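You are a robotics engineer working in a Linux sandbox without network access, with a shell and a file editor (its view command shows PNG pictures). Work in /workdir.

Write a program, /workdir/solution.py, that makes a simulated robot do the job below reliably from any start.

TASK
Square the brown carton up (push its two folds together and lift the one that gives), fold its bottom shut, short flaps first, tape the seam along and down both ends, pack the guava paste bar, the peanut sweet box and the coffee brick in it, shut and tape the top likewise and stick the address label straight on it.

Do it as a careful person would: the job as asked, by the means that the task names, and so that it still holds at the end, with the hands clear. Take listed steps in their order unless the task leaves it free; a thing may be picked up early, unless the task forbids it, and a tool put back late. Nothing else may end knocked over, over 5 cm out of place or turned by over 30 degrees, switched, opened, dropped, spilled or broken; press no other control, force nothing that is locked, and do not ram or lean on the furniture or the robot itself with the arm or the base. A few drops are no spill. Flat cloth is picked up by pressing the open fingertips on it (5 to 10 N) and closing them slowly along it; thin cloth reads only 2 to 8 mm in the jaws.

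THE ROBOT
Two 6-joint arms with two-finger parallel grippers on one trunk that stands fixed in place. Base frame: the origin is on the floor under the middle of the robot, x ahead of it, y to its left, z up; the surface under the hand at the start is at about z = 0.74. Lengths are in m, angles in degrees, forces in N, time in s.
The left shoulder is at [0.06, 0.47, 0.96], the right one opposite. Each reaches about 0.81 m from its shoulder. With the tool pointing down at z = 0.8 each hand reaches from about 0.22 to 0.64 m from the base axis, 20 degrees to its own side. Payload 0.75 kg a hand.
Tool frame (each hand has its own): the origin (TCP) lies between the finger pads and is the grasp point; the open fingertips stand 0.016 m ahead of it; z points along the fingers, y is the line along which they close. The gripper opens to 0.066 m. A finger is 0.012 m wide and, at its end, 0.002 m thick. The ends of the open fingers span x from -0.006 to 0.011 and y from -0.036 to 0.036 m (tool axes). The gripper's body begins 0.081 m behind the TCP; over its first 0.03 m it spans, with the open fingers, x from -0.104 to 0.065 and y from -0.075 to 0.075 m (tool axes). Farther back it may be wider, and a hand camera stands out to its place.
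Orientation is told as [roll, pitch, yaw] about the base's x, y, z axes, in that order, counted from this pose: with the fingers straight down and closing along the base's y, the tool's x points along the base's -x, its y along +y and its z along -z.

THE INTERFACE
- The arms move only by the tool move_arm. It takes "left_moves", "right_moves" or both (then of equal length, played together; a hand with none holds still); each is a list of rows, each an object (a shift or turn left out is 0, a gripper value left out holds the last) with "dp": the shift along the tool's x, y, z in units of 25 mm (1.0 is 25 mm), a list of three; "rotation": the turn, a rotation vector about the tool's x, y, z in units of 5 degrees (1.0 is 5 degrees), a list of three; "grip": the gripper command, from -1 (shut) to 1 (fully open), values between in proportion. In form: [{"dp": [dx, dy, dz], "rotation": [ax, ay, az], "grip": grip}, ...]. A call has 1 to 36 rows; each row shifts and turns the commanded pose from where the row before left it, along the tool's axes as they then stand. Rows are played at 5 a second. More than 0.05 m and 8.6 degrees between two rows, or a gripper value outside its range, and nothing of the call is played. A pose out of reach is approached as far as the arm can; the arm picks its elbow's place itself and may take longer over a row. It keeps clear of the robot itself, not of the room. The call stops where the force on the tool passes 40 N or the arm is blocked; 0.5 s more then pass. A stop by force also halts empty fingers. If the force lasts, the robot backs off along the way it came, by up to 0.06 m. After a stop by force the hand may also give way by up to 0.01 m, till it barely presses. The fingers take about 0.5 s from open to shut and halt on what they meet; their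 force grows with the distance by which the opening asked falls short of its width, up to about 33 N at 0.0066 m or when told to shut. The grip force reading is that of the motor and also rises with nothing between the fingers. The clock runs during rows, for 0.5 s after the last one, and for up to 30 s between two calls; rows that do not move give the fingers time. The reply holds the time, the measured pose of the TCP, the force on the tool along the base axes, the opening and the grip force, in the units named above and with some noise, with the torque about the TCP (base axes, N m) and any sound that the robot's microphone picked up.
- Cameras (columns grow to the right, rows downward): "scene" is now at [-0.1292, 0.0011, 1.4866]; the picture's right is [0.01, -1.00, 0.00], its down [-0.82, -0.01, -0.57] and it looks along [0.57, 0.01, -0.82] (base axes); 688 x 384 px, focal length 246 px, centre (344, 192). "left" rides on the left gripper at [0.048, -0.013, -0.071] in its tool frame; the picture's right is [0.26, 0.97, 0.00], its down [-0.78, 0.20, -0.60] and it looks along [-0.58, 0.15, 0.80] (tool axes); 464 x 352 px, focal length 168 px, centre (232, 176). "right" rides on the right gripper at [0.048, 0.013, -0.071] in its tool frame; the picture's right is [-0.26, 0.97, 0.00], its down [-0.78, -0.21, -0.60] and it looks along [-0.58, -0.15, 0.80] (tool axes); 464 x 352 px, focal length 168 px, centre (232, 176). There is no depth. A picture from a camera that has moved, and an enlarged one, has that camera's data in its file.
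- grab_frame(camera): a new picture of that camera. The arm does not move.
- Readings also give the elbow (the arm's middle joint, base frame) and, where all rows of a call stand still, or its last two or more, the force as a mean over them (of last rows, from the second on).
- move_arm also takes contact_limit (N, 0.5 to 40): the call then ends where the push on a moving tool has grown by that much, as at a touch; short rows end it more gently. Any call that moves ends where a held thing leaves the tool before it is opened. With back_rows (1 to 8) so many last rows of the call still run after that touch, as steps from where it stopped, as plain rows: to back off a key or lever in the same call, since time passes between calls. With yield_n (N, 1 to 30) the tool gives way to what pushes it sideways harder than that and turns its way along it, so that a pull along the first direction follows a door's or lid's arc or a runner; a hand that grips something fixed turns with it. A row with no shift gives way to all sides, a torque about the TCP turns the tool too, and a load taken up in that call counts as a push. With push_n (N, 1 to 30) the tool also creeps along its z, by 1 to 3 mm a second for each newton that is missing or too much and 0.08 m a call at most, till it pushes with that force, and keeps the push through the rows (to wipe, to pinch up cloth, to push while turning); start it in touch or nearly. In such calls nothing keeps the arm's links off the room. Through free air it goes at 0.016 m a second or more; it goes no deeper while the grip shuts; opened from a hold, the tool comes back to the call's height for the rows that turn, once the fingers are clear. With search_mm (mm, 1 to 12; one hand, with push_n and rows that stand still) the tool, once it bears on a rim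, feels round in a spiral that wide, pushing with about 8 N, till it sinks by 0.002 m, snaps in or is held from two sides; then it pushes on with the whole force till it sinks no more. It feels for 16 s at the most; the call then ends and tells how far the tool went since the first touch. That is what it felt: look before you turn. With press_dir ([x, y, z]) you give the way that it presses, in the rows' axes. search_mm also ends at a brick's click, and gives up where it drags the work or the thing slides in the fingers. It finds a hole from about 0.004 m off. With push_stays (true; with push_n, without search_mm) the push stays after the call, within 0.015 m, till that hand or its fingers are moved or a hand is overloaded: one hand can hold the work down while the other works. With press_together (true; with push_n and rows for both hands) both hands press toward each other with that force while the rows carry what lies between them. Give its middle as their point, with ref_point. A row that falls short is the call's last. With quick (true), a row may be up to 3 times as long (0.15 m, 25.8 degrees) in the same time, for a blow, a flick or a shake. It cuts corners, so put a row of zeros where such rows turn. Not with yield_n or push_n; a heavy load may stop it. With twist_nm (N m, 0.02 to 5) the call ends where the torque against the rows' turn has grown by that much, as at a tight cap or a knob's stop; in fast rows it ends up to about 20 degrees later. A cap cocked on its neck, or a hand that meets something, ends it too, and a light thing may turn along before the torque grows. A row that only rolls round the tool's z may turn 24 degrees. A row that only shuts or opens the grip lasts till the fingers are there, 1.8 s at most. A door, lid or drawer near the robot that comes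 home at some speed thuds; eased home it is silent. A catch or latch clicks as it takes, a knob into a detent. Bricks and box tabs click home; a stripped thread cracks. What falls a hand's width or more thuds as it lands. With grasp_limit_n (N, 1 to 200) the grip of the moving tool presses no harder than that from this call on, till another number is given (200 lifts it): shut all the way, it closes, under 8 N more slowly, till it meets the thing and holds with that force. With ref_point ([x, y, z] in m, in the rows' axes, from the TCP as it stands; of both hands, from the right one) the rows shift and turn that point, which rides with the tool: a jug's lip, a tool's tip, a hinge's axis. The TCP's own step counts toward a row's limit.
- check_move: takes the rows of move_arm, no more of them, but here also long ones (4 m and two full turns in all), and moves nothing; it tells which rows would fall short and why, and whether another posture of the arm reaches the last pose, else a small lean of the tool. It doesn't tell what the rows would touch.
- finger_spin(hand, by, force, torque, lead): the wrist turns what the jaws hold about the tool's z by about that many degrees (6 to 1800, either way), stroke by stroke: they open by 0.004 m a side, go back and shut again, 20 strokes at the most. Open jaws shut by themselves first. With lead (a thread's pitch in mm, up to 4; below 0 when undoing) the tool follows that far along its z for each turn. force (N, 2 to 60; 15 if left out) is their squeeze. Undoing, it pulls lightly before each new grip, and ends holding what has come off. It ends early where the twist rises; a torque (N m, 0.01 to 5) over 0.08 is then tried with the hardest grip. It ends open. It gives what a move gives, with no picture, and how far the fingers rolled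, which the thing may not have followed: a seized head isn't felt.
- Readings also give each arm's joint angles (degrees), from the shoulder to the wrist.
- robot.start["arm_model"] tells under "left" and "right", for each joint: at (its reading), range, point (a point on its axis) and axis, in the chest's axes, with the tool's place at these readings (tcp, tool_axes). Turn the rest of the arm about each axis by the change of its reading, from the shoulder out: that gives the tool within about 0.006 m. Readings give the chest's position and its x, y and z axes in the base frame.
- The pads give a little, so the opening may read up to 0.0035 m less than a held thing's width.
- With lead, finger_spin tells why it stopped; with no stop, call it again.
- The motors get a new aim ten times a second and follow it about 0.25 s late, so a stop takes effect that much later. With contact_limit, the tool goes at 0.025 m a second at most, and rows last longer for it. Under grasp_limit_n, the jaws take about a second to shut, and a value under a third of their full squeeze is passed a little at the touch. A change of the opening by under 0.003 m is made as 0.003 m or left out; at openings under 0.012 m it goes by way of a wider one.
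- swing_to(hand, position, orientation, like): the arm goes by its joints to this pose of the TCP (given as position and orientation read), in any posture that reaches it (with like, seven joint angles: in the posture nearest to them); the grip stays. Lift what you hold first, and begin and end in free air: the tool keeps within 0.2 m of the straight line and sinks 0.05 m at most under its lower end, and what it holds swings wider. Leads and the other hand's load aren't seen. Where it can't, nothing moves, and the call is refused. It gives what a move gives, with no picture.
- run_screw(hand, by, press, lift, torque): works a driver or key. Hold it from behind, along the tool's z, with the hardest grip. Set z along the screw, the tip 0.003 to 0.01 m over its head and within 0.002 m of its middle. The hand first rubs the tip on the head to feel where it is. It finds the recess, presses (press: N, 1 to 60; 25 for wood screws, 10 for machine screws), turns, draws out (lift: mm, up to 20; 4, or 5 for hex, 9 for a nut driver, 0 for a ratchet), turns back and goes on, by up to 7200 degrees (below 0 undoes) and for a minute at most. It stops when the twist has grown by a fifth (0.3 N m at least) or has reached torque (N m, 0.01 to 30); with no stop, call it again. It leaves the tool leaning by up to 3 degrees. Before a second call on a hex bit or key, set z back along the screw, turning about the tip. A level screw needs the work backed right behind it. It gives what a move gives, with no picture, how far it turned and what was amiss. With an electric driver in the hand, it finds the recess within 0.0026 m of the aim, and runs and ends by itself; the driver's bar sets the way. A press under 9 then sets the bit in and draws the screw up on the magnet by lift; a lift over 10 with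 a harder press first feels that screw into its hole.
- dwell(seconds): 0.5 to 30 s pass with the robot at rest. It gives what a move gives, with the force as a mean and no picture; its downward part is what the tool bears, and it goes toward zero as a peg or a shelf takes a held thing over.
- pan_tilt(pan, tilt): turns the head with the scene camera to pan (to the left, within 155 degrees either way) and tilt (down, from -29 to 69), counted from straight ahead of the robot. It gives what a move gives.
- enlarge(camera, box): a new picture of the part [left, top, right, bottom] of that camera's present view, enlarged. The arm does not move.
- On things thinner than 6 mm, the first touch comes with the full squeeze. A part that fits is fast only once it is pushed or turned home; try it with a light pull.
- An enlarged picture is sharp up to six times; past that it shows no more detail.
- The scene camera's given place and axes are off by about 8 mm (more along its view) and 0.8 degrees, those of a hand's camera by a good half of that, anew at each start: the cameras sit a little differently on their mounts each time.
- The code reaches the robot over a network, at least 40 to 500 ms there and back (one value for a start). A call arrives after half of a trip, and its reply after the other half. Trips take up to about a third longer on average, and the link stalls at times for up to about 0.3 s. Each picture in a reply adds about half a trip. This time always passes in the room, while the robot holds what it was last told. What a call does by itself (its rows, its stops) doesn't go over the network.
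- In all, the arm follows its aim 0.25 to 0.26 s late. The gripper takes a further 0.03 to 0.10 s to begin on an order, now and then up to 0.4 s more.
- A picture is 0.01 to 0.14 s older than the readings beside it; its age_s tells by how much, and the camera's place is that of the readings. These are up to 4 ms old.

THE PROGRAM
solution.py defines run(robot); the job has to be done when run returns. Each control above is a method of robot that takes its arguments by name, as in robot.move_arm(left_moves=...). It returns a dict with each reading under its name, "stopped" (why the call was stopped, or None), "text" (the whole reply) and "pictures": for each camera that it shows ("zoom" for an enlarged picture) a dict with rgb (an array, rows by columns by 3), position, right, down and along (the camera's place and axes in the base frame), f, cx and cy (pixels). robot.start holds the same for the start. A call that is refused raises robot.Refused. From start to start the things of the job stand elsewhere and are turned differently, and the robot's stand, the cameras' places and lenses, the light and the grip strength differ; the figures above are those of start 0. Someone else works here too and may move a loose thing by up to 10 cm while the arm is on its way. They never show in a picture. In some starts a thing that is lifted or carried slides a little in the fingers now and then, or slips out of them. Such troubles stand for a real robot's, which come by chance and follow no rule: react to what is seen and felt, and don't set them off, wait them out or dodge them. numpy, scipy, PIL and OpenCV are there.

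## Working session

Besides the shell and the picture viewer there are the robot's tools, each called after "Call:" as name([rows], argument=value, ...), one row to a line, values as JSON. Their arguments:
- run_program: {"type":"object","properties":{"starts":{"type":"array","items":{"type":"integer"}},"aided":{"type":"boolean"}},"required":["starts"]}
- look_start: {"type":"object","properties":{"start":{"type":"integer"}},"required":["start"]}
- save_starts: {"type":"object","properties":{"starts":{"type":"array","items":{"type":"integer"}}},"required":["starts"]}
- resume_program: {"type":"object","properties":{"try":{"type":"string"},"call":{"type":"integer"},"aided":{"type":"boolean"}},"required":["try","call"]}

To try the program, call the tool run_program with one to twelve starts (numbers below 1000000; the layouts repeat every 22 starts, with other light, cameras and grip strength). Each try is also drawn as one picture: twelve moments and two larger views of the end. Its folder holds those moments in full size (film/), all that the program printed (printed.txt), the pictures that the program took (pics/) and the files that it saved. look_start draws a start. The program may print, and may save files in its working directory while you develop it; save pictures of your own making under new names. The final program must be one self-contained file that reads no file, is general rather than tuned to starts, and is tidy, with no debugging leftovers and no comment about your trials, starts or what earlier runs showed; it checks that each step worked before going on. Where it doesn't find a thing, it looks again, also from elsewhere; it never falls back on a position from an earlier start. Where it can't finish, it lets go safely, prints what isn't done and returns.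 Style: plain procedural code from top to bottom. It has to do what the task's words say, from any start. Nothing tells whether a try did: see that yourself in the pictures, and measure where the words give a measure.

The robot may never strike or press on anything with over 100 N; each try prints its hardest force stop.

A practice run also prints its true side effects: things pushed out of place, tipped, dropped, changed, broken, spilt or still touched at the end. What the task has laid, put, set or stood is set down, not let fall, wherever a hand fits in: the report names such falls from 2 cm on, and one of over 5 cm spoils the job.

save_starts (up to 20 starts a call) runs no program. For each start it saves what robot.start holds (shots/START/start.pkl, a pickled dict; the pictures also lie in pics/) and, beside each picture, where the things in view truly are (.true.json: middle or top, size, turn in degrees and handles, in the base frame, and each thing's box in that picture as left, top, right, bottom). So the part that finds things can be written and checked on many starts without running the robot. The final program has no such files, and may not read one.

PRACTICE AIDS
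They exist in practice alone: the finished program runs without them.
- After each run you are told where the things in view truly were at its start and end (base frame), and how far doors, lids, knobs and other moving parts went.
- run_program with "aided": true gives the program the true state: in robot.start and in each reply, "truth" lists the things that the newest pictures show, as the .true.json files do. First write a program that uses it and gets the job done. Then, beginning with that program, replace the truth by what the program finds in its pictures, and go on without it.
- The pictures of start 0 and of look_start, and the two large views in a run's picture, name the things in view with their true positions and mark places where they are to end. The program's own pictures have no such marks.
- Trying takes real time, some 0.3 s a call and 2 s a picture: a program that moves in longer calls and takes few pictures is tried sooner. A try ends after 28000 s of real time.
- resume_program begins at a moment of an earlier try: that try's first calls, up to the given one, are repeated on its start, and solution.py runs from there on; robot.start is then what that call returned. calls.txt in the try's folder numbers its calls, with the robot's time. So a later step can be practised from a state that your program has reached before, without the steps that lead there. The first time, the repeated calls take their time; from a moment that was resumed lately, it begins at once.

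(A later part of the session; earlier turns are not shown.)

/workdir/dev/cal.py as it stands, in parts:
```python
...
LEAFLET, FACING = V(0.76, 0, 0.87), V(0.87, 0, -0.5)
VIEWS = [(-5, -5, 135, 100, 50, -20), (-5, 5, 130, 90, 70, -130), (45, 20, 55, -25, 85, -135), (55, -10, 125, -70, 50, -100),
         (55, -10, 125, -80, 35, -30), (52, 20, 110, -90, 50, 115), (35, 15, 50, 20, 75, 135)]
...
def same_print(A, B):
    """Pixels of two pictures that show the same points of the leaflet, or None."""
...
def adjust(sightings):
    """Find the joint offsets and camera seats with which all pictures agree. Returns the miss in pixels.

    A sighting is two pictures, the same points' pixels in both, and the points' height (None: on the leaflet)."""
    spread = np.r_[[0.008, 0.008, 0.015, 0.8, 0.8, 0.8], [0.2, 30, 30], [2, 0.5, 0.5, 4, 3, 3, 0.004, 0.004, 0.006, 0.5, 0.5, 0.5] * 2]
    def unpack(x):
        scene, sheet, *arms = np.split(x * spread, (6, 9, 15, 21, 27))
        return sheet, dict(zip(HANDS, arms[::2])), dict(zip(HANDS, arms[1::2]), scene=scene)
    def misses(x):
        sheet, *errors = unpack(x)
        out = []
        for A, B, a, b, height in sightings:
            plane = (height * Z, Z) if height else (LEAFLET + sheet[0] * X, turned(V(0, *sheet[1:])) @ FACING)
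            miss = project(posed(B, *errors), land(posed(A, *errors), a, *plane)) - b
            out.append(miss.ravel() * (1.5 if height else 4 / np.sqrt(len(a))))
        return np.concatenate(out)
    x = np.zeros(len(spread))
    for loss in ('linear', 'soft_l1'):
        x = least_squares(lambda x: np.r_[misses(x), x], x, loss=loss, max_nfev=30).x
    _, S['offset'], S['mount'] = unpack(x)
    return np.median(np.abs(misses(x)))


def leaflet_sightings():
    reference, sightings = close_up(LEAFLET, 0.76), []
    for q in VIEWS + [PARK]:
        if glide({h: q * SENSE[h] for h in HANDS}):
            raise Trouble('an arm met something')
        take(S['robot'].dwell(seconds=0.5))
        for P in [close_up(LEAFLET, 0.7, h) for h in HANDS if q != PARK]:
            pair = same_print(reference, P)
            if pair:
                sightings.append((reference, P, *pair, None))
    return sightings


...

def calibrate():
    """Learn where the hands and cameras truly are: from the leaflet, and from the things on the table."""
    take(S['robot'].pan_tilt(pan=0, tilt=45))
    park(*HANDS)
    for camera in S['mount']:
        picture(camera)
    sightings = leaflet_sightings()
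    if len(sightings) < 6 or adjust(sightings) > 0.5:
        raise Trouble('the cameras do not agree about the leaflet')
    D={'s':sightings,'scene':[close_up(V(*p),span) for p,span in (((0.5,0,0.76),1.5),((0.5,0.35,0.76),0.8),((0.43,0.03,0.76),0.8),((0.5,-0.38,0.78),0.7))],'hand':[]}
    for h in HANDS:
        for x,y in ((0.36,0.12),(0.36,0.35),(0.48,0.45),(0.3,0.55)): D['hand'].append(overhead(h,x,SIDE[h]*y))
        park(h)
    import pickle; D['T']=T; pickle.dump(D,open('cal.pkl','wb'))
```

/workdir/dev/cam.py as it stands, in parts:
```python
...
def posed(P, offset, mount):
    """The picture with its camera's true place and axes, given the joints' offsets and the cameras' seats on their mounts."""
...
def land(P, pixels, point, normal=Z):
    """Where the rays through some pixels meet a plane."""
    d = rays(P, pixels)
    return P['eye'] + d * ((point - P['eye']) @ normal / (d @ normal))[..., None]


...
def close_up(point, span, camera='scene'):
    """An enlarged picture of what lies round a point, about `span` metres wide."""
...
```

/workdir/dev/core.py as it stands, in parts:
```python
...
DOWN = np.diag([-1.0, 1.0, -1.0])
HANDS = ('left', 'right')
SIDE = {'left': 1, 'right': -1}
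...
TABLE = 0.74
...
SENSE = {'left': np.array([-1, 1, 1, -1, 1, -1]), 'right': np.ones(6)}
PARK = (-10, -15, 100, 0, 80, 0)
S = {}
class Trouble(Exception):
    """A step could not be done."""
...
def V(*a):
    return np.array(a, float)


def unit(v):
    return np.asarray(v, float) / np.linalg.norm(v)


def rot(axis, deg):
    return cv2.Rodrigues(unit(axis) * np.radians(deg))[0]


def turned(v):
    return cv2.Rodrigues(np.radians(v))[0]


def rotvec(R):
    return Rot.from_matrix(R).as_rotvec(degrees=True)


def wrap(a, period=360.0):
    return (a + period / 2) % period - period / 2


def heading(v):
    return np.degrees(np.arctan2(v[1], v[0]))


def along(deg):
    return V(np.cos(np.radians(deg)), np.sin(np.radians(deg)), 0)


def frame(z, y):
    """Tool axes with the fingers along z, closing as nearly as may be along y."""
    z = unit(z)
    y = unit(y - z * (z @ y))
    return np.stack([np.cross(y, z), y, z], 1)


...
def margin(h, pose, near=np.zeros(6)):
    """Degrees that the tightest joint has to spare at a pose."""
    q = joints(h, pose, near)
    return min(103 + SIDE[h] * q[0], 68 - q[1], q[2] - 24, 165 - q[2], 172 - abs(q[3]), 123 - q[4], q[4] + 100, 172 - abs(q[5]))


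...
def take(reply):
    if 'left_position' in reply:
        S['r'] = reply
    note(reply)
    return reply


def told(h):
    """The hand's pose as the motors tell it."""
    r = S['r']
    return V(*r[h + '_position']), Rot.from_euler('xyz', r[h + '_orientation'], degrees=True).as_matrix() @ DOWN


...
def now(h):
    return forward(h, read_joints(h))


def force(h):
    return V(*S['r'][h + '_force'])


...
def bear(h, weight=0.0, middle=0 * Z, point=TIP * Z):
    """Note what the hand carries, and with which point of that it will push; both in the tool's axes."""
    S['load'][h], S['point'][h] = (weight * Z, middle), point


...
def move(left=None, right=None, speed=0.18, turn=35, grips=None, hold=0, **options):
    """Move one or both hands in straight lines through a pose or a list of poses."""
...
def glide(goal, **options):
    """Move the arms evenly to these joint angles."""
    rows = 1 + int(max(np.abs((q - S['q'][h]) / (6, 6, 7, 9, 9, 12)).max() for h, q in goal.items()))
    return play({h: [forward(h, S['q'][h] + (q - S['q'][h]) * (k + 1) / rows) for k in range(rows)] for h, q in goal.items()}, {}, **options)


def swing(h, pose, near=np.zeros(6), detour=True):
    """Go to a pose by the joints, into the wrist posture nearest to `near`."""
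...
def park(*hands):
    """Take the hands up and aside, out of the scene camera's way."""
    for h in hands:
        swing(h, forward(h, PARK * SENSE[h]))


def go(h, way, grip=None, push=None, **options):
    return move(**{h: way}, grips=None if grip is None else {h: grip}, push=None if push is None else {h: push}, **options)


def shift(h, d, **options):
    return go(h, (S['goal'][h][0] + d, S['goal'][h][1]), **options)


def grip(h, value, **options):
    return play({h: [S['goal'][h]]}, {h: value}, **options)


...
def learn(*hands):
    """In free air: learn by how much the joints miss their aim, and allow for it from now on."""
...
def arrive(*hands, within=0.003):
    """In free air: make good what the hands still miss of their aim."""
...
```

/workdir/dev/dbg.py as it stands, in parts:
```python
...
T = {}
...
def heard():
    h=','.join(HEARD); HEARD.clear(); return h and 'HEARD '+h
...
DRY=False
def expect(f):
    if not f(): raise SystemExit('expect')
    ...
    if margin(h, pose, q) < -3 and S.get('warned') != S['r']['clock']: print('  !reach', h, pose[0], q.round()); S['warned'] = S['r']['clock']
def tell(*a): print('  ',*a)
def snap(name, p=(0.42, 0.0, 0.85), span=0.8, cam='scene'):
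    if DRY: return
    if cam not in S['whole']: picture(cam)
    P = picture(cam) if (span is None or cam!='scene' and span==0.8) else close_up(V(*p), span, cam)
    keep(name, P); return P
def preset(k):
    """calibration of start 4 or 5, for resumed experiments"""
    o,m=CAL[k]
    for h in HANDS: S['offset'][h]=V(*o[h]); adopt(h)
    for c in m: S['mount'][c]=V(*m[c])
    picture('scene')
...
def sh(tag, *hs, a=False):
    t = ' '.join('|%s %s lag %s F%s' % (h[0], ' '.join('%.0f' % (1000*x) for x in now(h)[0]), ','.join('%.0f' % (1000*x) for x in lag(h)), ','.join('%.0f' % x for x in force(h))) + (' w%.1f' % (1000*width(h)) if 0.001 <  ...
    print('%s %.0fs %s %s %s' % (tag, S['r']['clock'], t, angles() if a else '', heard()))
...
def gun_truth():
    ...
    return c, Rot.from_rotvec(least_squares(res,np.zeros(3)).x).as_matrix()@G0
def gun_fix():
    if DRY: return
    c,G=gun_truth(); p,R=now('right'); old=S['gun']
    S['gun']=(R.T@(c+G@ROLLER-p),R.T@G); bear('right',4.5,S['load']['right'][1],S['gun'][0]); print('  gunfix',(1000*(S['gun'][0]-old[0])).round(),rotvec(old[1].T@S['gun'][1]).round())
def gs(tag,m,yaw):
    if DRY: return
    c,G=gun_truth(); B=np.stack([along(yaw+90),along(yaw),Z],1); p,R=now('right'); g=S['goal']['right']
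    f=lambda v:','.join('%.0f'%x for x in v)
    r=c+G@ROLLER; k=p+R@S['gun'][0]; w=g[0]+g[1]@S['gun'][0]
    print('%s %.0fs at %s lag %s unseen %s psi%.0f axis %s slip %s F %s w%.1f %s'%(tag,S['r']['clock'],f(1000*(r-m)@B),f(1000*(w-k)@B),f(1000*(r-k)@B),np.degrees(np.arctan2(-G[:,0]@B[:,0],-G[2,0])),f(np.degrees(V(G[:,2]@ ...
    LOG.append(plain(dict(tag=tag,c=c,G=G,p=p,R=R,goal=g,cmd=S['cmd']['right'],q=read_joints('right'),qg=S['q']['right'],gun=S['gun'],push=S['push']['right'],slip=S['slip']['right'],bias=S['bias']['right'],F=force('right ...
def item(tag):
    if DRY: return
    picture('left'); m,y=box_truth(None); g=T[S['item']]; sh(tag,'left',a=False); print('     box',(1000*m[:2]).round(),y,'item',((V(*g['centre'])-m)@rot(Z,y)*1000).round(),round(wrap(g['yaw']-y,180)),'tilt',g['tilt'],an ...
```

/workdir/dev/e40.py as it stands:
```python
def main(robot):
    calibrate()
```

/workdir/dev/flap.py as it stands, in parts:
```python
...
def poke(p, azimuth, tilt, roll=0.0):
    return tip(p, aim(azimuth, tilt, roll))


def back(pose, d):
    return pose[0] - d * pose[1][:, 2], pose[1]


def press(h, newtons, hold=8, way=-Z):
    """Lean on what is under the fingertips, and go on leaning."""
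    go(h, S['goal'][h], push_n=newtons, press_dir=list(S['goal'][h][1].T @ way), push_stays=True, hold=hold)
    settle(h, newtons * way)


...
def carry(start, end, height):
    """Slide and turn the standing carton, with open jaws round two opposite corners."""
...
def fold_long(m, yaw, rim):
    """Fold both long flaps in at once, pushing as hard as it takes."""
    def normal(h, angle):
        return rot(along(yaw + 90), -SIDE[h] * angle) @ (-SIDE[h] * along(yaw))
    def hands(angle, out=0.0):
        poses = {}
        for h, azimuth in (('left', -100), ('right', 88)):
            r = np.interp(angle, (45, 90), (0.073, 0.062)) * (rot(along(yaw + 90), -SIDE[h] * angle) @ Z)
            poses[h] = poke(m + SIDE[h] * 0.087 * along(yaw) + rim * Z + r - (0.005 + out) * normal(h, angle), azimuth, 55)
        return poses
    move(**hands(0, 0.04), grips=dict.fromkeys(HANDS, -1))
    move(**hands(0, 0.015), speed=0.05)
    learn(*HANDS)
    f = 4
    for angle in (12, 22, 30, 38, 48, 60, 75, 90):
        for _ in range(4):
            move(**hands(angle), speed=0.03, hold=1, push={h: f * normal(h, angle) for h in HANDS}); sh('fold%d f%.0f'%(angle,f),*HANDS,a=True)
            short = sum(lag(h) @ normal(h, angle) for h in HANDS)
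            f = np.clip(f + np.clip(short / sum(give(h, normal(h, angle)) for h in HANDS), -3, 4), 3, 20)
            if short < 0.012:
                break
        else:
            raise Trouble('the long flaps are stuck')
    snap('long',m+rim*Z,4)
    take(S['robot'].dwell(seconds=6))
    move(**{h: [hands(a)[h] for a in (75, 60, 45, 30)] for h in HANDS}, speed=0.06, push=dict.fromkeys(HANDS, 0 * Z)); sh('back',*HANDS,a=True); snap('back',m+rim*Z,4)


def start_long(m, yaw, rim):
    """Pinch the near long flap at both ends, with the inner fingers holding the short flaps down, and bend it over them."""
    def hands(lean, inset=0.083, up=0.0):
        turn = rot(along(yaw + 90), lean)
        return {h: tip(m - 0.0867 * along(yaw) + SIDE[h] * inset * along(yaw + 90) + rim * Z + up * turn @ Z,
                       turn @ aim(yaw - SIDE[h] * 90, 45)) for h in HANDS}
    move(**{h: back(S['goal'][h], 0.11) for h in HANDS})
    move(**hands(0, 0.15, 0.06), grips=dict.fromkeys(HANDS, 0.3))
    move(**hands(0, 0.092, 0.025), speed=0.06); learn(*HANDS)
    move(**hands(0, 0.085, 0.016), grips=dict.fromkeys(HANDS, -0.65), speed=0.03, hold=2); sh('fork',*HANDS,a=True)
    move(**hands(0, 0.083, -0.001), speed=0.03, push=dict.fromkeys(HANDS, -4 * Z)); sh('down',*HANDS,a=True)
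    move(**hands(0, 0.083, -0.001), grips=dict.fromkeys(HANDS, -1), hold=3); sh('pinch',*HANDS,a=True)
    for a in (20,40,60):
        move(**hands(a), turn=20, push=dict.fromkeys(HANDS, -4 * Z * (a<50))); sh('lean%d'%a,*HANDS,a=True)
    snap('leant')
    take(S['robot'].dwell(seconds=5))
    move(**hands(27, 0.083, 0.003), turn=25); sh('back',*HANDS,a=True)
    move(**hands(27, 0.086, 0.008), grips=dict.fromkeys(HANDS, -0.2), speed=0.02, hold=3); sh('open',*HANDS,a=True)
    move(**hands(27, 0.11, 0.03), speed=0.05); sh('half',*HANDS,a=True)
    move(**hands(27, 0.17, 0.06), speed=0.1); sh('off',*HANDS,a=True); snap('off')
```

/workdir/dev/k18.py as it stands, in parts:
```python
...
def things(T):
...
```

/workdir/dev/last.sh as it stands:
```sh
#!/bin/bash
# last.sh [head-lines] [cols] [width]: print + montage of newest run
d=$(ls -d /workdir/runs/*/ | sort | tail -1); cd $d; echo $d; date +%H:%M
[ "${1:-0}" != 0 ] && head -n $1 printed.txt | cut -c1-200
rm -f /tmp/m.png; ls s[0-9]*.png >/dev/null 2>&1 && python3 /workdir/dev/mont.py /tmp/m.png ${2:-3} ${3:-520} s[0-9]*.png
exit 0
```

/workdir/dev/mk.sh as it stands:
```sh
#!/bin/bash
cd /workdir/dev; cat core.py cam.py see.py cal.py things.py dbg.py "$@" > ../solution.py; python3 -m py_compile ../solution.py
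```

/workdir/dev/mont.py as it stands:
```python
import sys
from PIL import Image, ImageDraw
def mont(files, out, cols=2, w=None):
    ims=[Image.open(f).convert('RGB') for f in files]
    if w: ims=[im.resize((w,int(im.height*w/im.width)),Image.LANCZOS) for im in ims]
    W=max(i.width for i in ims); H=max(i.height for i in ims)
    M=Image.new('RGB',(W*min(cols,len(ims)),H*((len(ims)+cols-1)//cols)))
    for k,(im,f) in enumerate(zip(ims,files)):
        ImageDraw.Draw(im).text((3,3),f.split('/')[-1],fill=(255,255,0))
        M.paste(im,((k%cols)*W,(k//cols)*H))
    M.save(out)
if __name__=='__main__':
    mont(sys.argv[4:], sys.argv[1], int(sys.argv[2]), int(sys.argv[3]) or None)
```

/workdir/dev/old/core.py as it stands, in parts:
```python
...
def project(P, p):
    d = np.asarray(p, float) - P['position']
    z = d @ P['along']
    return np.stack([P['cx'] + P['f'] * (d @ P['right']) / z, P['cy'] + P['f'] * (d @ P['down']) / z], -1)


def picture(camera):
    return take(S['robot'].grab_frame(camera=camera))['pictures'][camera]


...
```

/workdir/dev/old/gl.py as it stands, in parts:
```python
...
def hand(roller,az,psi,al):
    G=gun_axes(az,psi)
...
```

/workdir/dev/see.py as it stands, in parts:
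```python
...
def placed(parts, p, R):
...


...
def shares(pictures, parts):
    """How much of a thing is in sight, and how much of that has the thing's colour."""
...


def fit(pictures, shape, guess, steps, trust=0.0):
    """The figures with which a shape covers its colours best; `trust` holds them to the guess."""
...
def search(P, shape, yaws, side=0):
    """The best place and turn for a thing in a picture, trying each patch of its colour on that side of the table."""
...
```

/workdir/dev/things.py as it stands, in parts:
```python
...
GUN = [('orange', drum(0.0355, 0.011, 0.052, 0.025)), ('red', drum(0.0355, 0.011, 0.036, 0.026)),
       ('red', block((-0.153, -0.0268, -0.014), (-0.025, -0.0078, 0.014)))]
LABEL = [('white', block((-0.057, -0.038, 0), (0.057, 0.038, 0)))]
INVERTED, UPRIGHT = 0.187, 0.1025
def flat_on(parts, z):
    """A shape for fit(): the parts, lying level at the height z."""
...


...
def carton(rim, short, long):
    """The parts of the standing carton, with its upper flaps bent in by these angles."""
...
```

View /tmp/m.png

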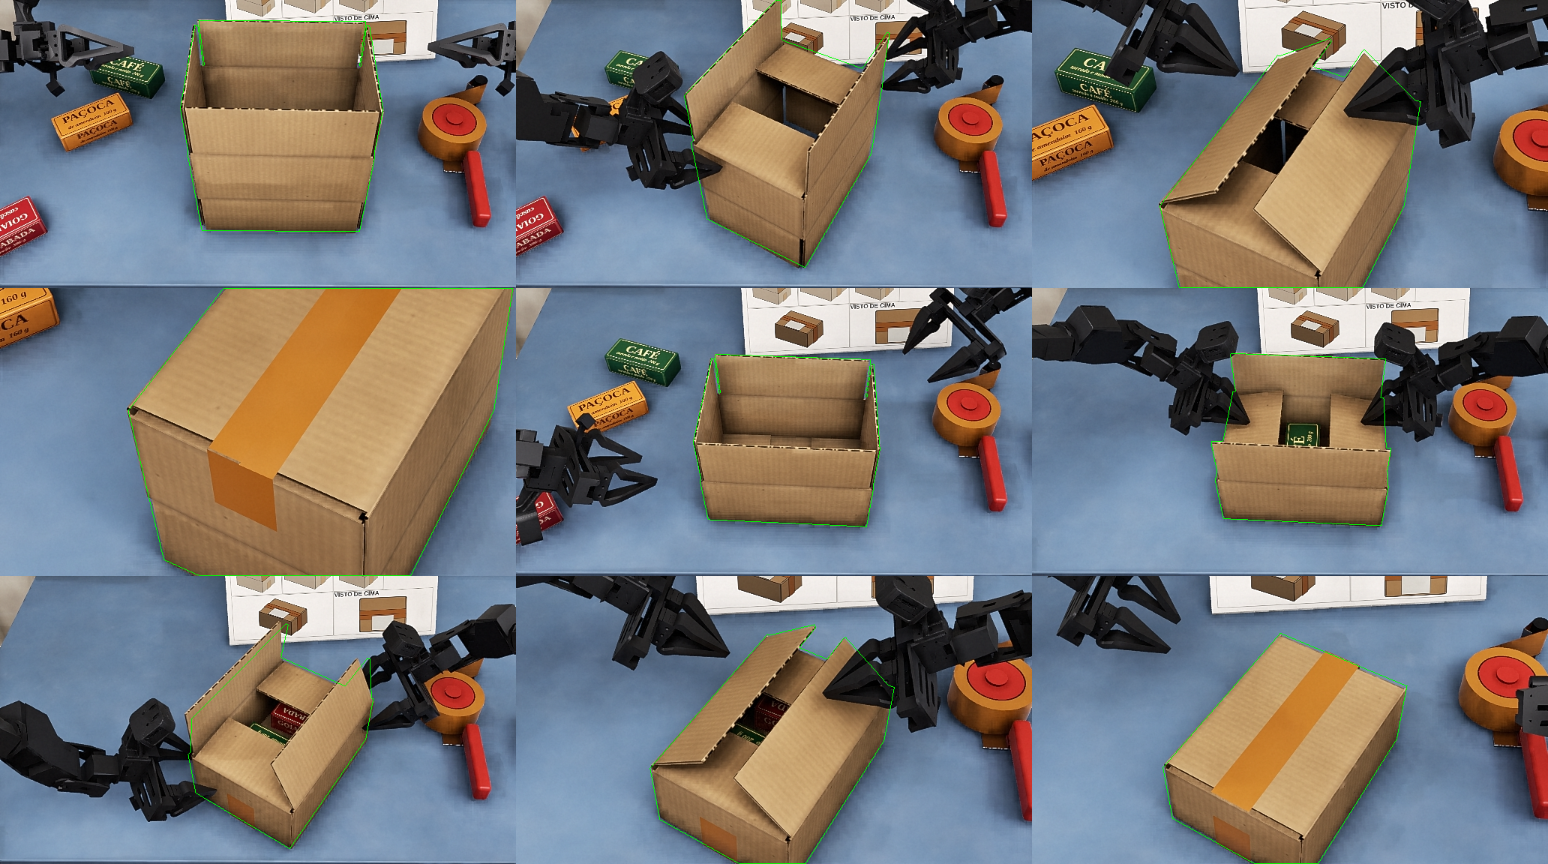

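```bash
cd /workdir/dev && mv e3?.py e40.py k5.py k6.py k7*.py k8.py k9.py k1[0-5].py k17.py g5.py tr.py old/ && python3 - <<'EOF'
s=open('cal.py').read()
i=s.index("def leaflet_sightings")
s=s[:i]+'''def calibrate():
    """Learn where the hands and cameras truly are, by looking at the leaflet from many postures."""
    take(S['robot'].pan_tilt(pan=0, tilt=45))
    park(*HANDS)
    for camera in S['mount']:
        picture(camera)
    reference, sightings = close_up(LEAFLET, 0.76), []
    for q in VIEWS:
        if glide({h: q * SENSE[h] for h in HANDS}):
            raise Trouble('an arm met something')
        wait(0.5)
        for P in [close_up(LEAFLET, 0.7, h) for h in HANDS]:
            pair = same_print(reference, P)
            if pair:
                sightings.append((reference, P, *pair))
    glide({h: PARK * SENSE[h] for h in HANDS})
    if len(sightings) < 6 or adjust(sightings) > 0.5:
        raise Trouble('the cameras do not agree about the leaflet')
    park(*HANDS)
'''
s=s.replace('''    """Find the joint offsets and camera seats with which all pictures agree. Returns the miss in pixels.

    A sighting is two pictures, the same points' pixels in both, and the points' height (None: on the leaflet)."""''','''    """Find the joint offsets and camera seats with which all pairs of pictures agree. Returns the miss in pixels."""''')
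s=s.replace('''        out = []
        for A, B, a, b, height in sightings:
            plane = (height * Z, Z) if height else (LEAFLET + sheet[0] * X, turned(V(0, *sheet[1:])) @ FACING)
            miss = project(posed(B, *errors), land(posed(A, *errors), a, *plane)) - b
            out.append(miss.ravel() * (1.5 if height else 4 / np.sqrt(len(a))))
        return np.concatenate(out)
''','''        plane = LEAFLET + sheet[0] * X, turned(V(0, *sheet[1:])) @ FACING
        return np.concatenate([(project(posed(B, *errors), land(posed(A, *errors), a, *plane)) - b).ravel() * 4 / np.sqrt(len(a))
                               for A, B, a, b in sightings])
''')
open('cal.py','w').write(s)
s=open('core.py').read()
s=s.replace('''def told(h):''','''def wait(seconds):
    take(S['robot'].dwell(seconds=seconds))


def told(h):''')
open('core.py','w').write(s)
EOF
cat >> things.py <<'EOF'


def confirm(shape, guess, span, camera='scene'):
    """The place and turn of a thing that should be near the guess, from an enlarged picture; None if it isn't there."""
    P = close_up(shape(*guess)[0][1].mean(0), span, camera)
    x = fit([P], shape, guess, V(0.008, 0.008, 4))
    visible, coloured = shares([P], shape(*x))
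    tell('confirm', camera, x, round(visible, 2), round(coloured, 2))
    return x if visible > 0.4 and coloured > 0.85 else None


def find(what, shape, yaws, side, span):
    """Look for a thing on the table: with the head, and failing that with a hand from several places."""
    h = 'left' if side > 0 else 'right'
    for spot in (None, None, (0.36, 0.35), (0.48, 0.45), (0.36, 0.12), (0.3, 0.55)):
        if spot:
            swing(h, (V(spot[0], SIDE[h] * spot[1], 1.08), DOWN))
            wait(0.5)
        camera = h if spot else 'scene'
        x = search(picture(camera), shape, yaws, side)
        x = x if x is None else confirm(shape, x, span, camera)
        if x is not None:
            return x
        park(h)
    raise Trouble('the %s is nowhere to be seen' % what)


def find_carton(m, yaw, rim, short, long):
    """The middle and turn of the standing carton, which was last seen at m."""
    shape = flat_on(carton(rim, short, long), TABLE)
    x = confirm(shape, V(*m[:2], yaw), 0.8)
    if x is None:
        x = find('carton', shape, yaw + np.arange(-60, 61, 15), 0, 0.8)
    return V(*x[:2], TABLE), x[2]
EOF
cat > tape.py <<'EOF'


# ---------------------------------------------------------------- taping

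ROLLER, HANDLE = V(0.1415, -0.0505, 0), V(-0.047, -0.017, -0.006)
LYING_GUN = flat_on(GUN, 0.769)


def gun_hold(slant):
    """The tool's axes in the gun's, with the fingers at that slant to the handle."""
    return rot(Y, -slant) @ DOWN @ rot(Z, 180)


def gun_pose(roller, yaw, lean):
    """The hand's pose that stands the gun on its roller there, with the handle leaning ahead along the seam."""
    x = rot(along(yaw), -lean) @ -Z
    R = np.stack([x, np.cross(-along(yaw), x), -along(yaw)], 1) @ S['gun'][1].T
    return roller - R @ S['gun'][0], R


def note_gun(origin, G):
    """Note the gun's origin and axes, in the tool's."""
    S['gun'] = origin + G @ ROLLER, G
    bear('right', 4.5, origin + G @ V(0.02, 0, 0), S['gun'][0])


def see_gun():
    """See how the gun sits in the hand."""
    def held(*x):
        G = turned(V(*x[3:])) @ gun_hold(47).T
        return V(*x[:3]) - G @ HANDLE, G
    def shape(*x):
        origin, G = held(*x)
        return placed(GUN, p + R @ origin, R @ G)
    p, R = now('right')
    pictures = [picture('right'), close_up(shape(*np.zeros(6))[0][1].mean(0), 0.5)]
    x = fit(pictures, shape, np.zeros(6), V(0.005, 0.002, 0.005, 2, 4, 2), trust=100)
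    tell('gun', x * ([1000] * 3 + [1] * 3), shares(pictures, shape(*x)))
    note_gun(*held(*x))


def take_gun():
    x = find('tape gun', LYING_GUN, range(-180, 180, 10), -1, 0.7)
    centre, G = V(*x[:2], 0.769), rot(Z, x[2])
    p, R = centre + G @ HANDLE, G @ gun_hold(20)
    swing('right', (p + 0.14 * Z, R), V(0, 0, 0, 0, 0, -130))
    go('right', (p + 0.04 * Z, R), grip=0.5)
    learn('right'); snap('pregun',cam='right')
    go('right', (p, R), speed=0.06)
    grip('right', -1, grasp_limit_n=200); sh('shut','right')
    note_gun(-gun_hold(47).T @ HANDLE, gun_hold(47).T)
    go('right', (p + 0.17 * Z, R), speed=0.08)
    return centre, G


def hold_seam(m, yaw, rim):
    def fingers(z):
        return poke(m + 0.07 * along(yaw + 90) + (rim + z) * Z, yaw - 90, 48)
    swing('left', fingers(0.14), V(0, 0, 0, -90, 0, 90))
    go('left', fingers(0.075), grip=1)
    arrive('left')
    go('left', fingers(0.018), speed=0.05, push=-12 * Z); sh('seam','left',a=True)
    go('left', fingers(0.008), speed=0.02, grip=0.3, push=-16 * Z); sh('seam','left',a=True)
    press('left', 20); sh('held','left',a=True)


def roller():
    p, R = now('right')
    return p + R @ S['gun'][0]


def lay_gun(centre, G):
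    def lying(z):
        R = G @ S['gun'][1].T
        return centre + G @ ROLLER + z * Z - R @ S['gun'][0], R
    go('right', [lying(0.2), lying(0.06)], speed=0.15)
    learn('right')
    see_gun()
    go('right', lying(0.02), speed=0.05)
    go('right', lying(-0.004), speed=0.02, push=-2 * Z)
    bear('right')
    grip('right', 0.6)
    go('right', back(S['goal']['right'], 0.03), push=0 * Z, speed=0.05)
    shift('right', 0.12 * Z)


def tape(m, yaw, rim):
    n, t, end = along(yaw), along(yaw + 90), 0.1355
    def at(e, z, lean):
        return gun_pose(m + e * t + (rim + 0.002 + z) * Z, yaw, lean)
    def roll(tag, way, push, speed=0.025, **options):
        go('right', [at(*w) for w in way], speed=speed, push=push, **options); gs(tag,m,yaw)
    def anchor(z):
        return poke(m + 0.058 * n - 0.02 * t + (rim + z) * Z, -100, 50)
    go('right', at(-0.18, 0.02, 10), speed=0.12, turn=25)
    learn('right')
    see_gun()
    hold_seam(m, yaw, rim)
    m, yaw = find_carton(m, yaw, rim, 90, 90)
    n, t = along(yaw), along(yaw + 90)
    go('right', at(-0.155, -0.06, 3), speed=0.05)
    arrive('right'); gs('ready',m,yaw)
    roll('wall', [(-end + 0.01, -0.053, 3)], 5 * t + 2 * Z, hold=2)
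    roll('up', [(-end + 0.012, -0.008, 3)], 6 * t + 2 * Z)
    roll('round', [(-end + 0.002, 0.01, 5), (-end + 0.008, 0.022, 7), (-0.115, 0.02, 10)], 0 * t)
    roll('on', [(-0.115, 0.008, 10)], 1 * t - 8 * Z, hold=2)
    roll('top', [(-0.06, 0.008, 15), (-0.02, 0.008, 15)], 2 * t - 8 * Z, 0.04)
    expect(lambda: (roller()-m)@t>-0.06)
    p, R = S['goal']['left']
    go('left', [(p + 0.05 * Z, R), (p + V(0, 0.16, 0.08), R)], push=0 * Z)
    swing('left', back(anchor(0.05), 0.08))
    roll('mid', [(0.07, 0.008, 15)], 2 * t - 8 * Z, 0.04)
    go('left', anchor(0.03), grip=0.4)
    learn('left')
    go('left', anchor(0.004), speed=0.04, push=-10 * Z)
    press('left', 20); sh('anchor','left',a=True)
    roll('end', [(0.104, 0.008, 15)], 2 * t - 7 * Z, 0.03)
    roll('lift', [(0.108, 0.024, 15)], 1 * t, 0.03)
    roll('round', [(0.135, 0.024, 40), (0.148, 0.012, 52), (0.148, -0.012, 52)], 1 * t, 0.04)
    roll('press', [(end - 0.006, -0.012, 52)], -4 * t, hold=2)
    roll('down', [(end - 0.008, -0.03, 52)], -5 * t - 1 * Z)
    roll('down', [(end - 0.008, -0.046, 52)], -5 * t - 1 * Z)
    for lean in (44, 38, 32):
        roll('lean%d'%lean, [(end - 0.008, -0.046, lean)], -5 * t, turn=12)
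    snap('cut',m+rim*Z+0.08*t,0.4)
    roll('off', [(end + 0.012, -0.045, 45), (end + 0.015, 0.0, 52), (0.13, 0.035, 55)], 0 * t, 0.05)
    roll('away', [(0.0, 0.035, 55), (-0.12, 0.035, 30)], 0 * t, 0.1)
    go('left', back(S['goal']['left'], 0.12), push=0 * Z)
EOF
python3 - <<'EOF'
s=open('/workdir/dev/dbg.py').read()
i=s.index("def gun_fix"); j=s.index("def item(")
s=s[:i]+'''def gs(tag,m,yaw):
    if DRY: return
    if not T: print(tag,heard()); return
    c,G=gun_truth(); mt,yt=box_now(); B=np.stack([along(yaw+90),along(yaw),Z],1); p,R=now('right'); g=S['goal']['right']
    f=lambda v:','.join('%.0f'%x for x in v)
    r=(c+G@ROLLER-mt)@np.stack([along(yt+90),along(yt),Z],1); k=p+R@S['gun'][0]; w=g[0]+g[1]@S['gun'][0]
    print('%s %.0fs at %s lag %s unseen %s psi%.0f axis %s slip %s F %s %s'%(tag,S['r']['clock'],f(1000*r),f(1000*(w-k)@B),f(1000*(r-(k-m)@B)),np.degrees(np.arctan2(-G[:,0]@B[:,0],-G[2,0])),f(np.degrees(V(G[:,2]@along(yt+90),G[2,2]))),f(rotvec(S['gun'][1].T@R.T@G)),f(force('right')@B),heard()))
def box_now():
    """true middle and yaw from the newest truth"""
    t=T['brown carton']; ts=[T[k] for k in ('left wall','right wall','back wall') if k in T]
    if T['left wall']['at']==T.get('right wall',{'at':0})['at']>t['at']:
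        a=[T[k] for k in ('left wall','right wall')]; m=(V(*a[0]['centre'])+V(*a[1]['centre']))/2; return V(m[0],m[1],TABLE), wrap(heading(V(*a[0]['centre'])-m)-90-45,180)+45
    o=max(ts,key=lambda v:v['at']); yaw=wrap(t['yaw']+90-45,180)+45; c=V(*t['centre']); n=along(yaw)*np.sign((V(*o['centre'])-c)@along(yaw))
    return V(*(c+0.0867*n)[:2],TABLE), yaw
'''+s[j:]
s=s.replace("def tell(*a): print('  ',*a)","def tell(*a): print('  ',*[np.round(x,3) if isinstance(x,(np.ndarray,tuple)) else x for x in a])")
open('/workdir/dev/dbg.py','w').write(s)
s=open('/workdir/dev/flap.py').read()
s=s.replace("snap('long',m+rim*Z,4)","snap('long',m+rim*Z,0.6)").replace("snap('back',m+rim*Z,4)","snap('back',m+rim*Z,0.6)").replace("take(S['robot'].dwell(seconds=6))","wait(6)").replace("take(S['robot'].dwell(seconds=5))","wait(5)")
open('/workdir/dev/flap.py','w').write(s)
EOF
cat > e41.py <<'EOF'
def main(robot):
    preset(5); rim=UPRIGHT
    move(**{h:(S['goal'][h][0]+V(0,SIDE[h]*0.12,0.06),S['goal'][h][1]) for h in HANDS})
    m,yaw=find_carton(V(0.417,-0.0155,TABLE),58,rim,87,52)
    carry((m,yaw),(V(0.41,-0.045,TABLE),61),0.07)
    park(*HANDS)
    m,yaw=find_carton(V(0.41,-0.045,TABLE),61,rim,87,52); print(box_now())
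    c,G=take_gun(); print(c,heading(G[:,0]))
    tape(m,yaw,rim)
    snap('near',m+rim*Z+0.06*along(yaw+90),0.5)
    lay_gun(c,G); park(*HANDS); snap('done',m+rim*Z,0.8)
EOF
./mk.sh flap.py tape.py e41.py; grep -n "441" ../runs/076_start5/calls.txt | head -3; tail -3 ../runs/076_start5/calls.txt
```

```text
441:441 719.5 s enlarge
439 717.3 s dwell
440 719.5 s move_arm
441 719.5 s enlarge
```

Call:
resume_program(try="076_start5", call=441, aided=true)

```text
start 5: the program ran to its end; ended at 835 s after 86 calls; force stops 0; side effects: yd guava broken; picture: runs/092_start5/film.png
truly, at the start (base frame, m): brown carton middle [0.386, 0.149, 0.742], turned -90.0 degrees; guava paste bar middle [0.328, 0.419, 0.759], turned 126.0 degrees; brown carton inside top [0.342, 0.149, 0.828], turned -90.0 degrees; peanut sweet box middle [0.555, 0.333, 0.759], turned -58.0 degrees; coffee brick middle [0.679, 0.294, 0.761], turned -110.0 degrees; address label middle [0.41, -0.486, 0.815], turned -89.0 degrees; brown carton left wall middle [0.386, 0.184, 0.749], turned to 2.0 degrees (shut 90.0, open 0.0); brown carton left top flap middle [0.476, 0.185, 0.749], turned to 0.0 degrees (shut 90.0, open 0.0); brown carton left bottom flap middle [0.296, 0.184, 0.749], turned to 0.0 degrees (shut 90.0, open 0.0); brown carton back bottom flap middle [0.293, -0.021, 0.752], turned to 0.0 degrees (shut 90.0, open 0.0); brown carton front top flap middle [0.48, 0.149, 0.742], turned to 0.0 degrees (shut 90.0, open 0.0); brown carton back wall middle [0.387, -0.021, 0.752], turned to 178.0 degrees (shut 90.0, open 0.0); brown carton front bottom flap middle [0.293, 0.148, 0.742], turned to 0.0 degrees (shut 90.0, open 0.0); brown carton back top flap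 middle [0.481, -0.02, 0.752], turned to 0.0 degrees (shut 90.0, open 0.0)
truly, at the end (base frame, m): brown carton middle [0.45, 0.039, 0.792], turned -25.0 degrees; address label middle [0.41, -0.486, 0.815], turned -89.0 degrees; label feeder middle [0.436, -0.485, 0.777], turned -89.0 degrees; red tape gun middle [0.508, -0.307, 0.769], turned -3.0 degrees
truly, parts that move: brown carton left wall turns from 90 (shut) to 0 (open) degrees: 2 at the start, 2 to 90 on the way, 90 at the end; brown carton left top flap turns from 90 (shut) to 0 (open) degrees: 0 at the start, 0 to 90 on the way, 90 at the end; brown carton left bottom flap turns from 90 (shut) to 0 (open) degrees: 0 at the start, 0 to 89.7 on the way, 89.7 at the end; brown carton back bottom flap turns from 90 (shut) to 0 (open) degrees: 0 at the start, 0 to 0 on the way, 0 at the end; brown carton front top flap turns from 90 (shut) to 0 (open) degrees: 0 at the start, 0 to 90.3 on the way, 90.3 at the end; brown carton back wall turns from 90 (shut) to 0 (open) degrees: 178 at the start, 90 to 178 on the way, 90 at the end; brown carton front bottom flap turns from 90 (shut) to 0 (open) degrees: 0 at the start, 0 to 90 on the way, 90 at the end; brown carton back top flap turns from 90 (shut) to 0 (open) degrees: 0 at the start, 0 to 90.2 on the way, 90.1 at the end

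   confirm scene [ 0.418 -0.039 65.923] 0.94 0.96
(array([ 0.4134, -0.0396,  0.74  ]), 65.0)
   confirm scene [ 0.507 -0.306 -4.153] 1.0 0.98
shut 742s |r 457 -318 763 lag 1,-1,-0 F1,0,5 w21.8  
[ 0.5068 -0.3057  0.769 ] -4.152722017325493
   gun [ 0.154 -0.901 -2.27   0.238 15.324  1.584] [0.917 0.932]
seam 757s |l 340 -7 870 lag 3,1,1 F-1,1,9 btf=81 ftf=83 br[450, 39, 792] -25.0 
seam 758s |l 339 -6 863 lag 4,0,-2 F-1,4,14 w42.9  br[450, 39, 792] -25.0 
held 761s |l 342 -10 862 lag 0,0,0 F-2,5,21 w42.9  br[450, 39, 792] -25.0 
   confirm scene [ 0.418 -0.038 65.806] 0.62 0.95
ready 763s at -160,-3,44 lag 1,1,-0 unseen -4,-2,-1 psi4 axis -0,1 slip 1,-1,1 F -0,1,-1 
wall 766s at -137,-6,49 lag -1,-0,-1 unseen -13,-7,-3 psi4 axis -4,1 slip -5,-1,3 F -13,9,-7 HEARD rip
up 768s at -136,1,94 lag -9,-3,-2 unseen -21,-3,-4 psi6 axis -0,0 slip -1,-1,6 F -8,3,-10 HEARD snap, rip, rip
round 772s at -123,-7,116 lag -1,3,6 unseen -9,-5,-3 psi11 axis -3,2 slip -2,-1,1 F -7,12,-5 
on 773s at -134,-9,106 lag 11,7,3 unseen -8,-2,-4 psi13 axis -1,1 slip 1,-1,1 F -2,0,1 HEARD rip
top 777s at -23,-4,116 lag -9,-2,-7 unseen -12,-6,-3 psi16 axis -3,1 slip -3,-1,2 F -5,7,3 HEARD rip
mid 785s at 68,-4,116 lag -11,-1,-7 unseen -13,-5,-3 psi16 axis -1,0 slip -1,-1,3 F -1,8,2 HEARD rip, rip
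anchor 790s |l 465 17 862 lag 0,0,0 F-2,2,20 w45.9  br[450, 39, 792] -25.0 
end 792s at 104,-5,116 lag -11,-1,-7 unseen -11,-6,-3 psi15 axis -0,0 slip -1,-1,2 F 1,7,3 HEARD rip
lift 793s at 106,-7,124 lag -5,2,2 unseen -7,-5,-3 psi15 axis -2,1 slip -2,-0,1 F -0,2,-9 
round 798s at 138,-4,98 lag -0,0,-4 unseen -10,-4,1 psi54 axis -1,-0 slip -1,-0,1 F -1,-0,-1 
press 800s at 136,-4,96 lag -8,-5,-9 unseen -2,-9,-5 psi51 axis 1,-1 slip 2,-2,-2 F 10,8,-7 HEARD rip
down 802s at 136,-5,76 lag -6,-5,-10 unseen 2,-10,-9 psi50 axis 0,-0 slip 1,-2,-3 F 7,1,1 HEARD rip
down 803s at 136,-5,60 lag -5,-5,-11 unseen 3,-10,-10 psi50 axis 0,-0 slip 1,-2,-4 F 7,-0,1 HEARD rip
lean44 805s at 136,-6,59 lag 1,-4,-12 unseen 9,-10,-11 psi41 axis -0,1 slip 1,-2,-5 F 11,9,-6 
lean38 807s at 139,-5,60 lag 1,-5,-12 unseen 12,-11,-11 psi35 axis -1,1 slip 1,-2,-6 F 10,9,-6 HEARD snap
lean32 808s at 142,-7,58 lag 3,-4,-11 unseen 18,-11,-11 psi27 axis 0,1 slip 2,-3,-7 F 11,10,-4 
off 812s at 139,-6,125 lag 6,-2,-5 unseen 15,-8,-20 psi47 axis 3,-1 slip 2,-2,-9 F 2,2,-10 
away 816s at -115,-4,132 lag 6,4,-2 unseen 11,-1,-10 psi26 axis 0,0 slip 1,-0,-5 F 5,-7,-5 
   gun [ 7.448 -1.591  2.814 -1.956 -0.452  0.359] [0.859 0.898]
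```

```bash
cd /workdir/dev
./last.sh 16 3 600
```

```text
/workdir/runs/092_start5/
06:37
   confirm scene [ 0.422 -0.015 59.283] 0.95 0.97
carried 726s |l 347 81 820 lag -2,-4,-1 F-3,6,2 |r 468 -172 817 lag 2,4,3 F2,3,-4 btf=52 ftf=52 ltf=88 rtf=88 br[451, 42, 792] -26.0 
arrived 728s |l 346 76 819 lag -2,1,-0 F-3,7,6 |r 473 -170 820 lag -2,2,0 F2,-3,-5 btf=52 ftf=52 ltf=88 rtf=88 br[451, 39, 792] -25.0 
   confirm scene [ 0.418 -0.039 65.923] 0.94 0.96
(array([ 0.4134, -0.0396,  0.74  ]), 65.0)
   confirm scene [ 0.507 -0.306 -4.153] 1.0 0.98
shut 742s |r 457 -318 763 lag 1,-1,-0 F1,0,5 w21.8  
[ 0.5068 -0.3057  0.769 ] -4.152722017325493
   gun [ 0.154 -0.901 -2.27   0.238 15.324  1.584] [0.917 0.932]
seam 757s |l 340 -7 870 lag 3,1,1 F-1,1,9 btf=81 ftf=83 br[450, 39, 792] -25.0 
seam 758s |l 339 -6 863 lag 4,0,-2 F-1,4,14 w42.9  br[450, 39, 792] -25.0 
held 761s |l 342 -10 862 lag 0,0,0 F-2,5,21 w42.9  br[450, 39, 792] -25.0 
   confirm scene [ 0.418 -0.038 65.806] 0.62 0.95
ready 763s at -160,-3,44 lag 1,1,-0 unseen -4,-2,-1 psi4 axis -0,1 slip 1,-1,1 F -0,1,-1 
wall 766s at -137,-6,49 lag -1,-0,-1 unseen -13,-7,-3 psi4 axis -4,1 slip -5,-1,3 F -13,9,-7 HEARD rip
up 768s at -136,1,94 lag -9,-3,-2 unseen -21,-3,-4 psi6 axis -0,0 slip -1,-1,6 F -8,3,-10 HEARD snap, rip, rip
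```

View /tmp/m.png

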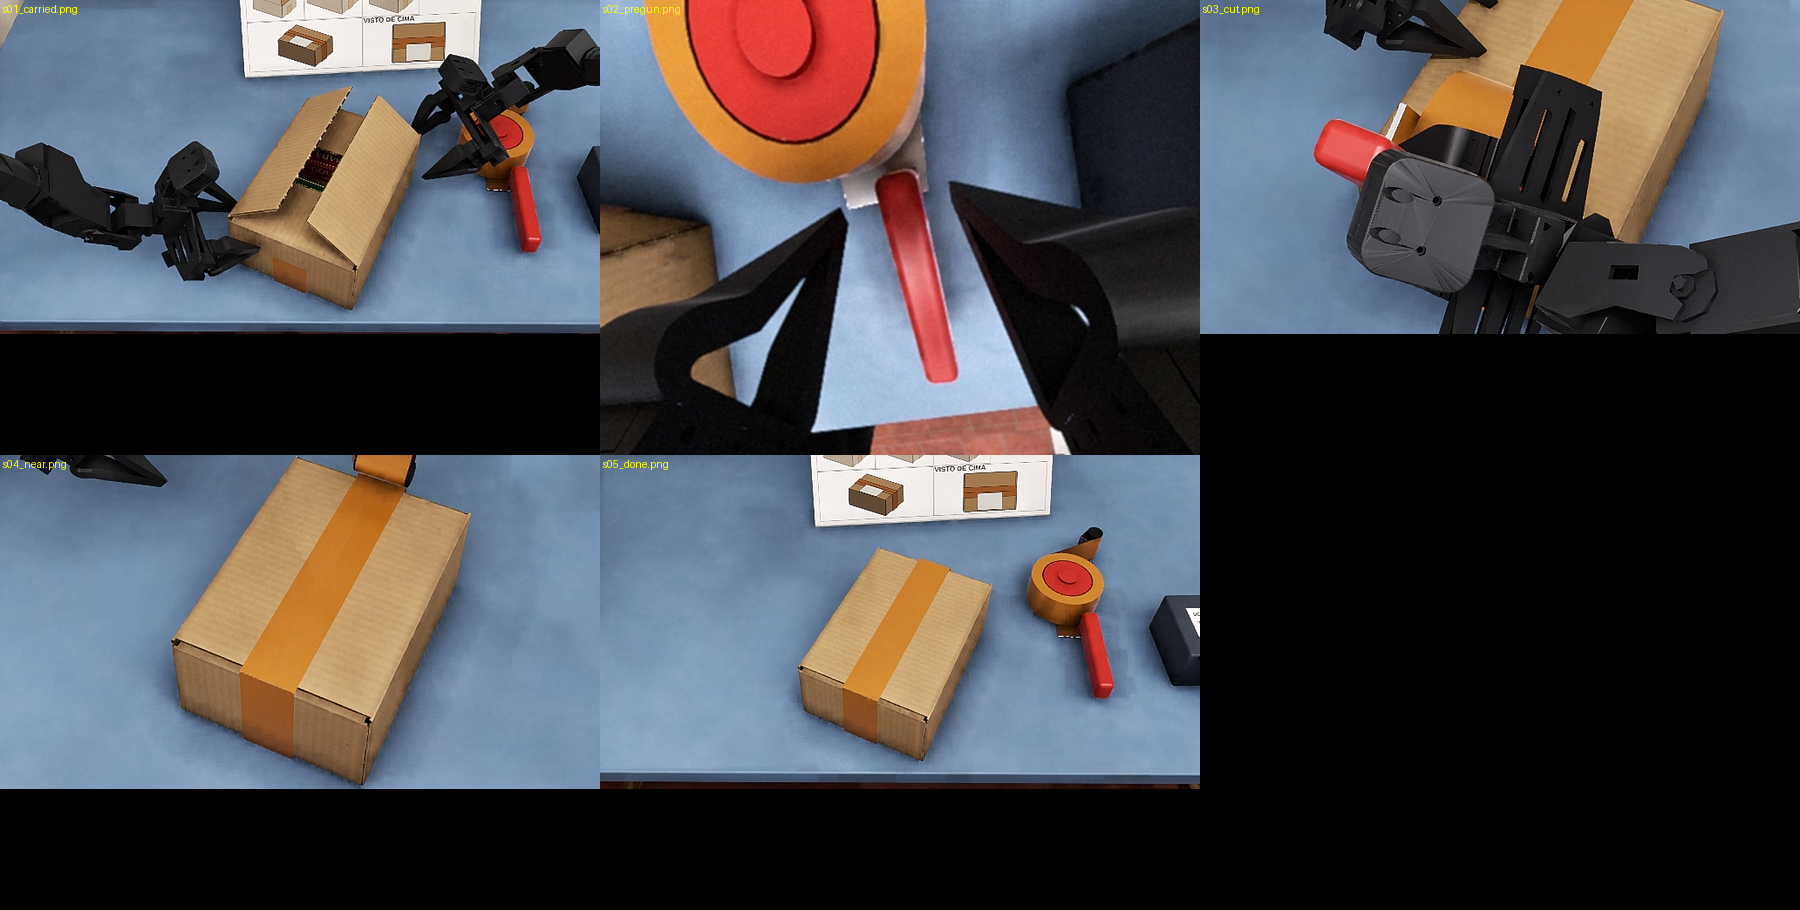

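```bash
cd /workdir/dev && cat > look.py <<'EOF'
def look_from(h, eye, target, name, near=np.zeros(6), span=0.3, up=0):
    """hand camera at eye looking at target (target `up` degrees above the picture's middle)"""
    z=unit(target-eye); best=None
    a=V(-0.58,0.15*SIDE[h],0.80); r=V(0.26*SIDE[h],0.97,0); a=rot(r,up)@a
    if a[0]<-0.58: a=rot(r,-2*up)@a
    for roll in range(-180,180,15):
        C=frame(z,np.cross(z,rot(z,roll)@np.cross(Z,z)))  # any frame with z
        M=frame(a,r); R=C@M.T; p=eye-R@V(0.048,-0.013*SIDE[h],-0.071)
        low=min((p+R@v)[2] for v in (V(0,0,0.02),V(-0.12,0,-0.1),V(0.07,0,-0.09),V(0,0.08,-0.1),V(0,-0.08,-0.1)))
        s=min(margin(h,(p,R),near),25)+1000*min(low-0.78,0.0)
        if best is None or s>best[0]: best=(s,(p,R))
    print(name,round(best[0]),best[1][0]); swing(h,best[1],near)
    wait(0.5); picture(h); snap(name,target,span,cam=h)
EOF
cat > e42.py <<'EOF'
def main(robot):
    preset(5)
    x=find('label',flat_on(LABEL,0.815),range(-90,90,15),-1,0.5); p=V(x[0],x[1],0.815)
    snap('scene',p,0.35)
    look_from('right',p+V(0.0,0,0.17),p,'top',span=0.3,up=25)
    look_from('right',p+V(-0.17,0.1,0.06),p-0.03*X,'front',span=0.25,up=25)
    park('right')
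EOF
./mk.sh look.py e42.py; tail -1 ../runs/092_start5/calls.txt
```

```text
527 835.4 s enlarge
```

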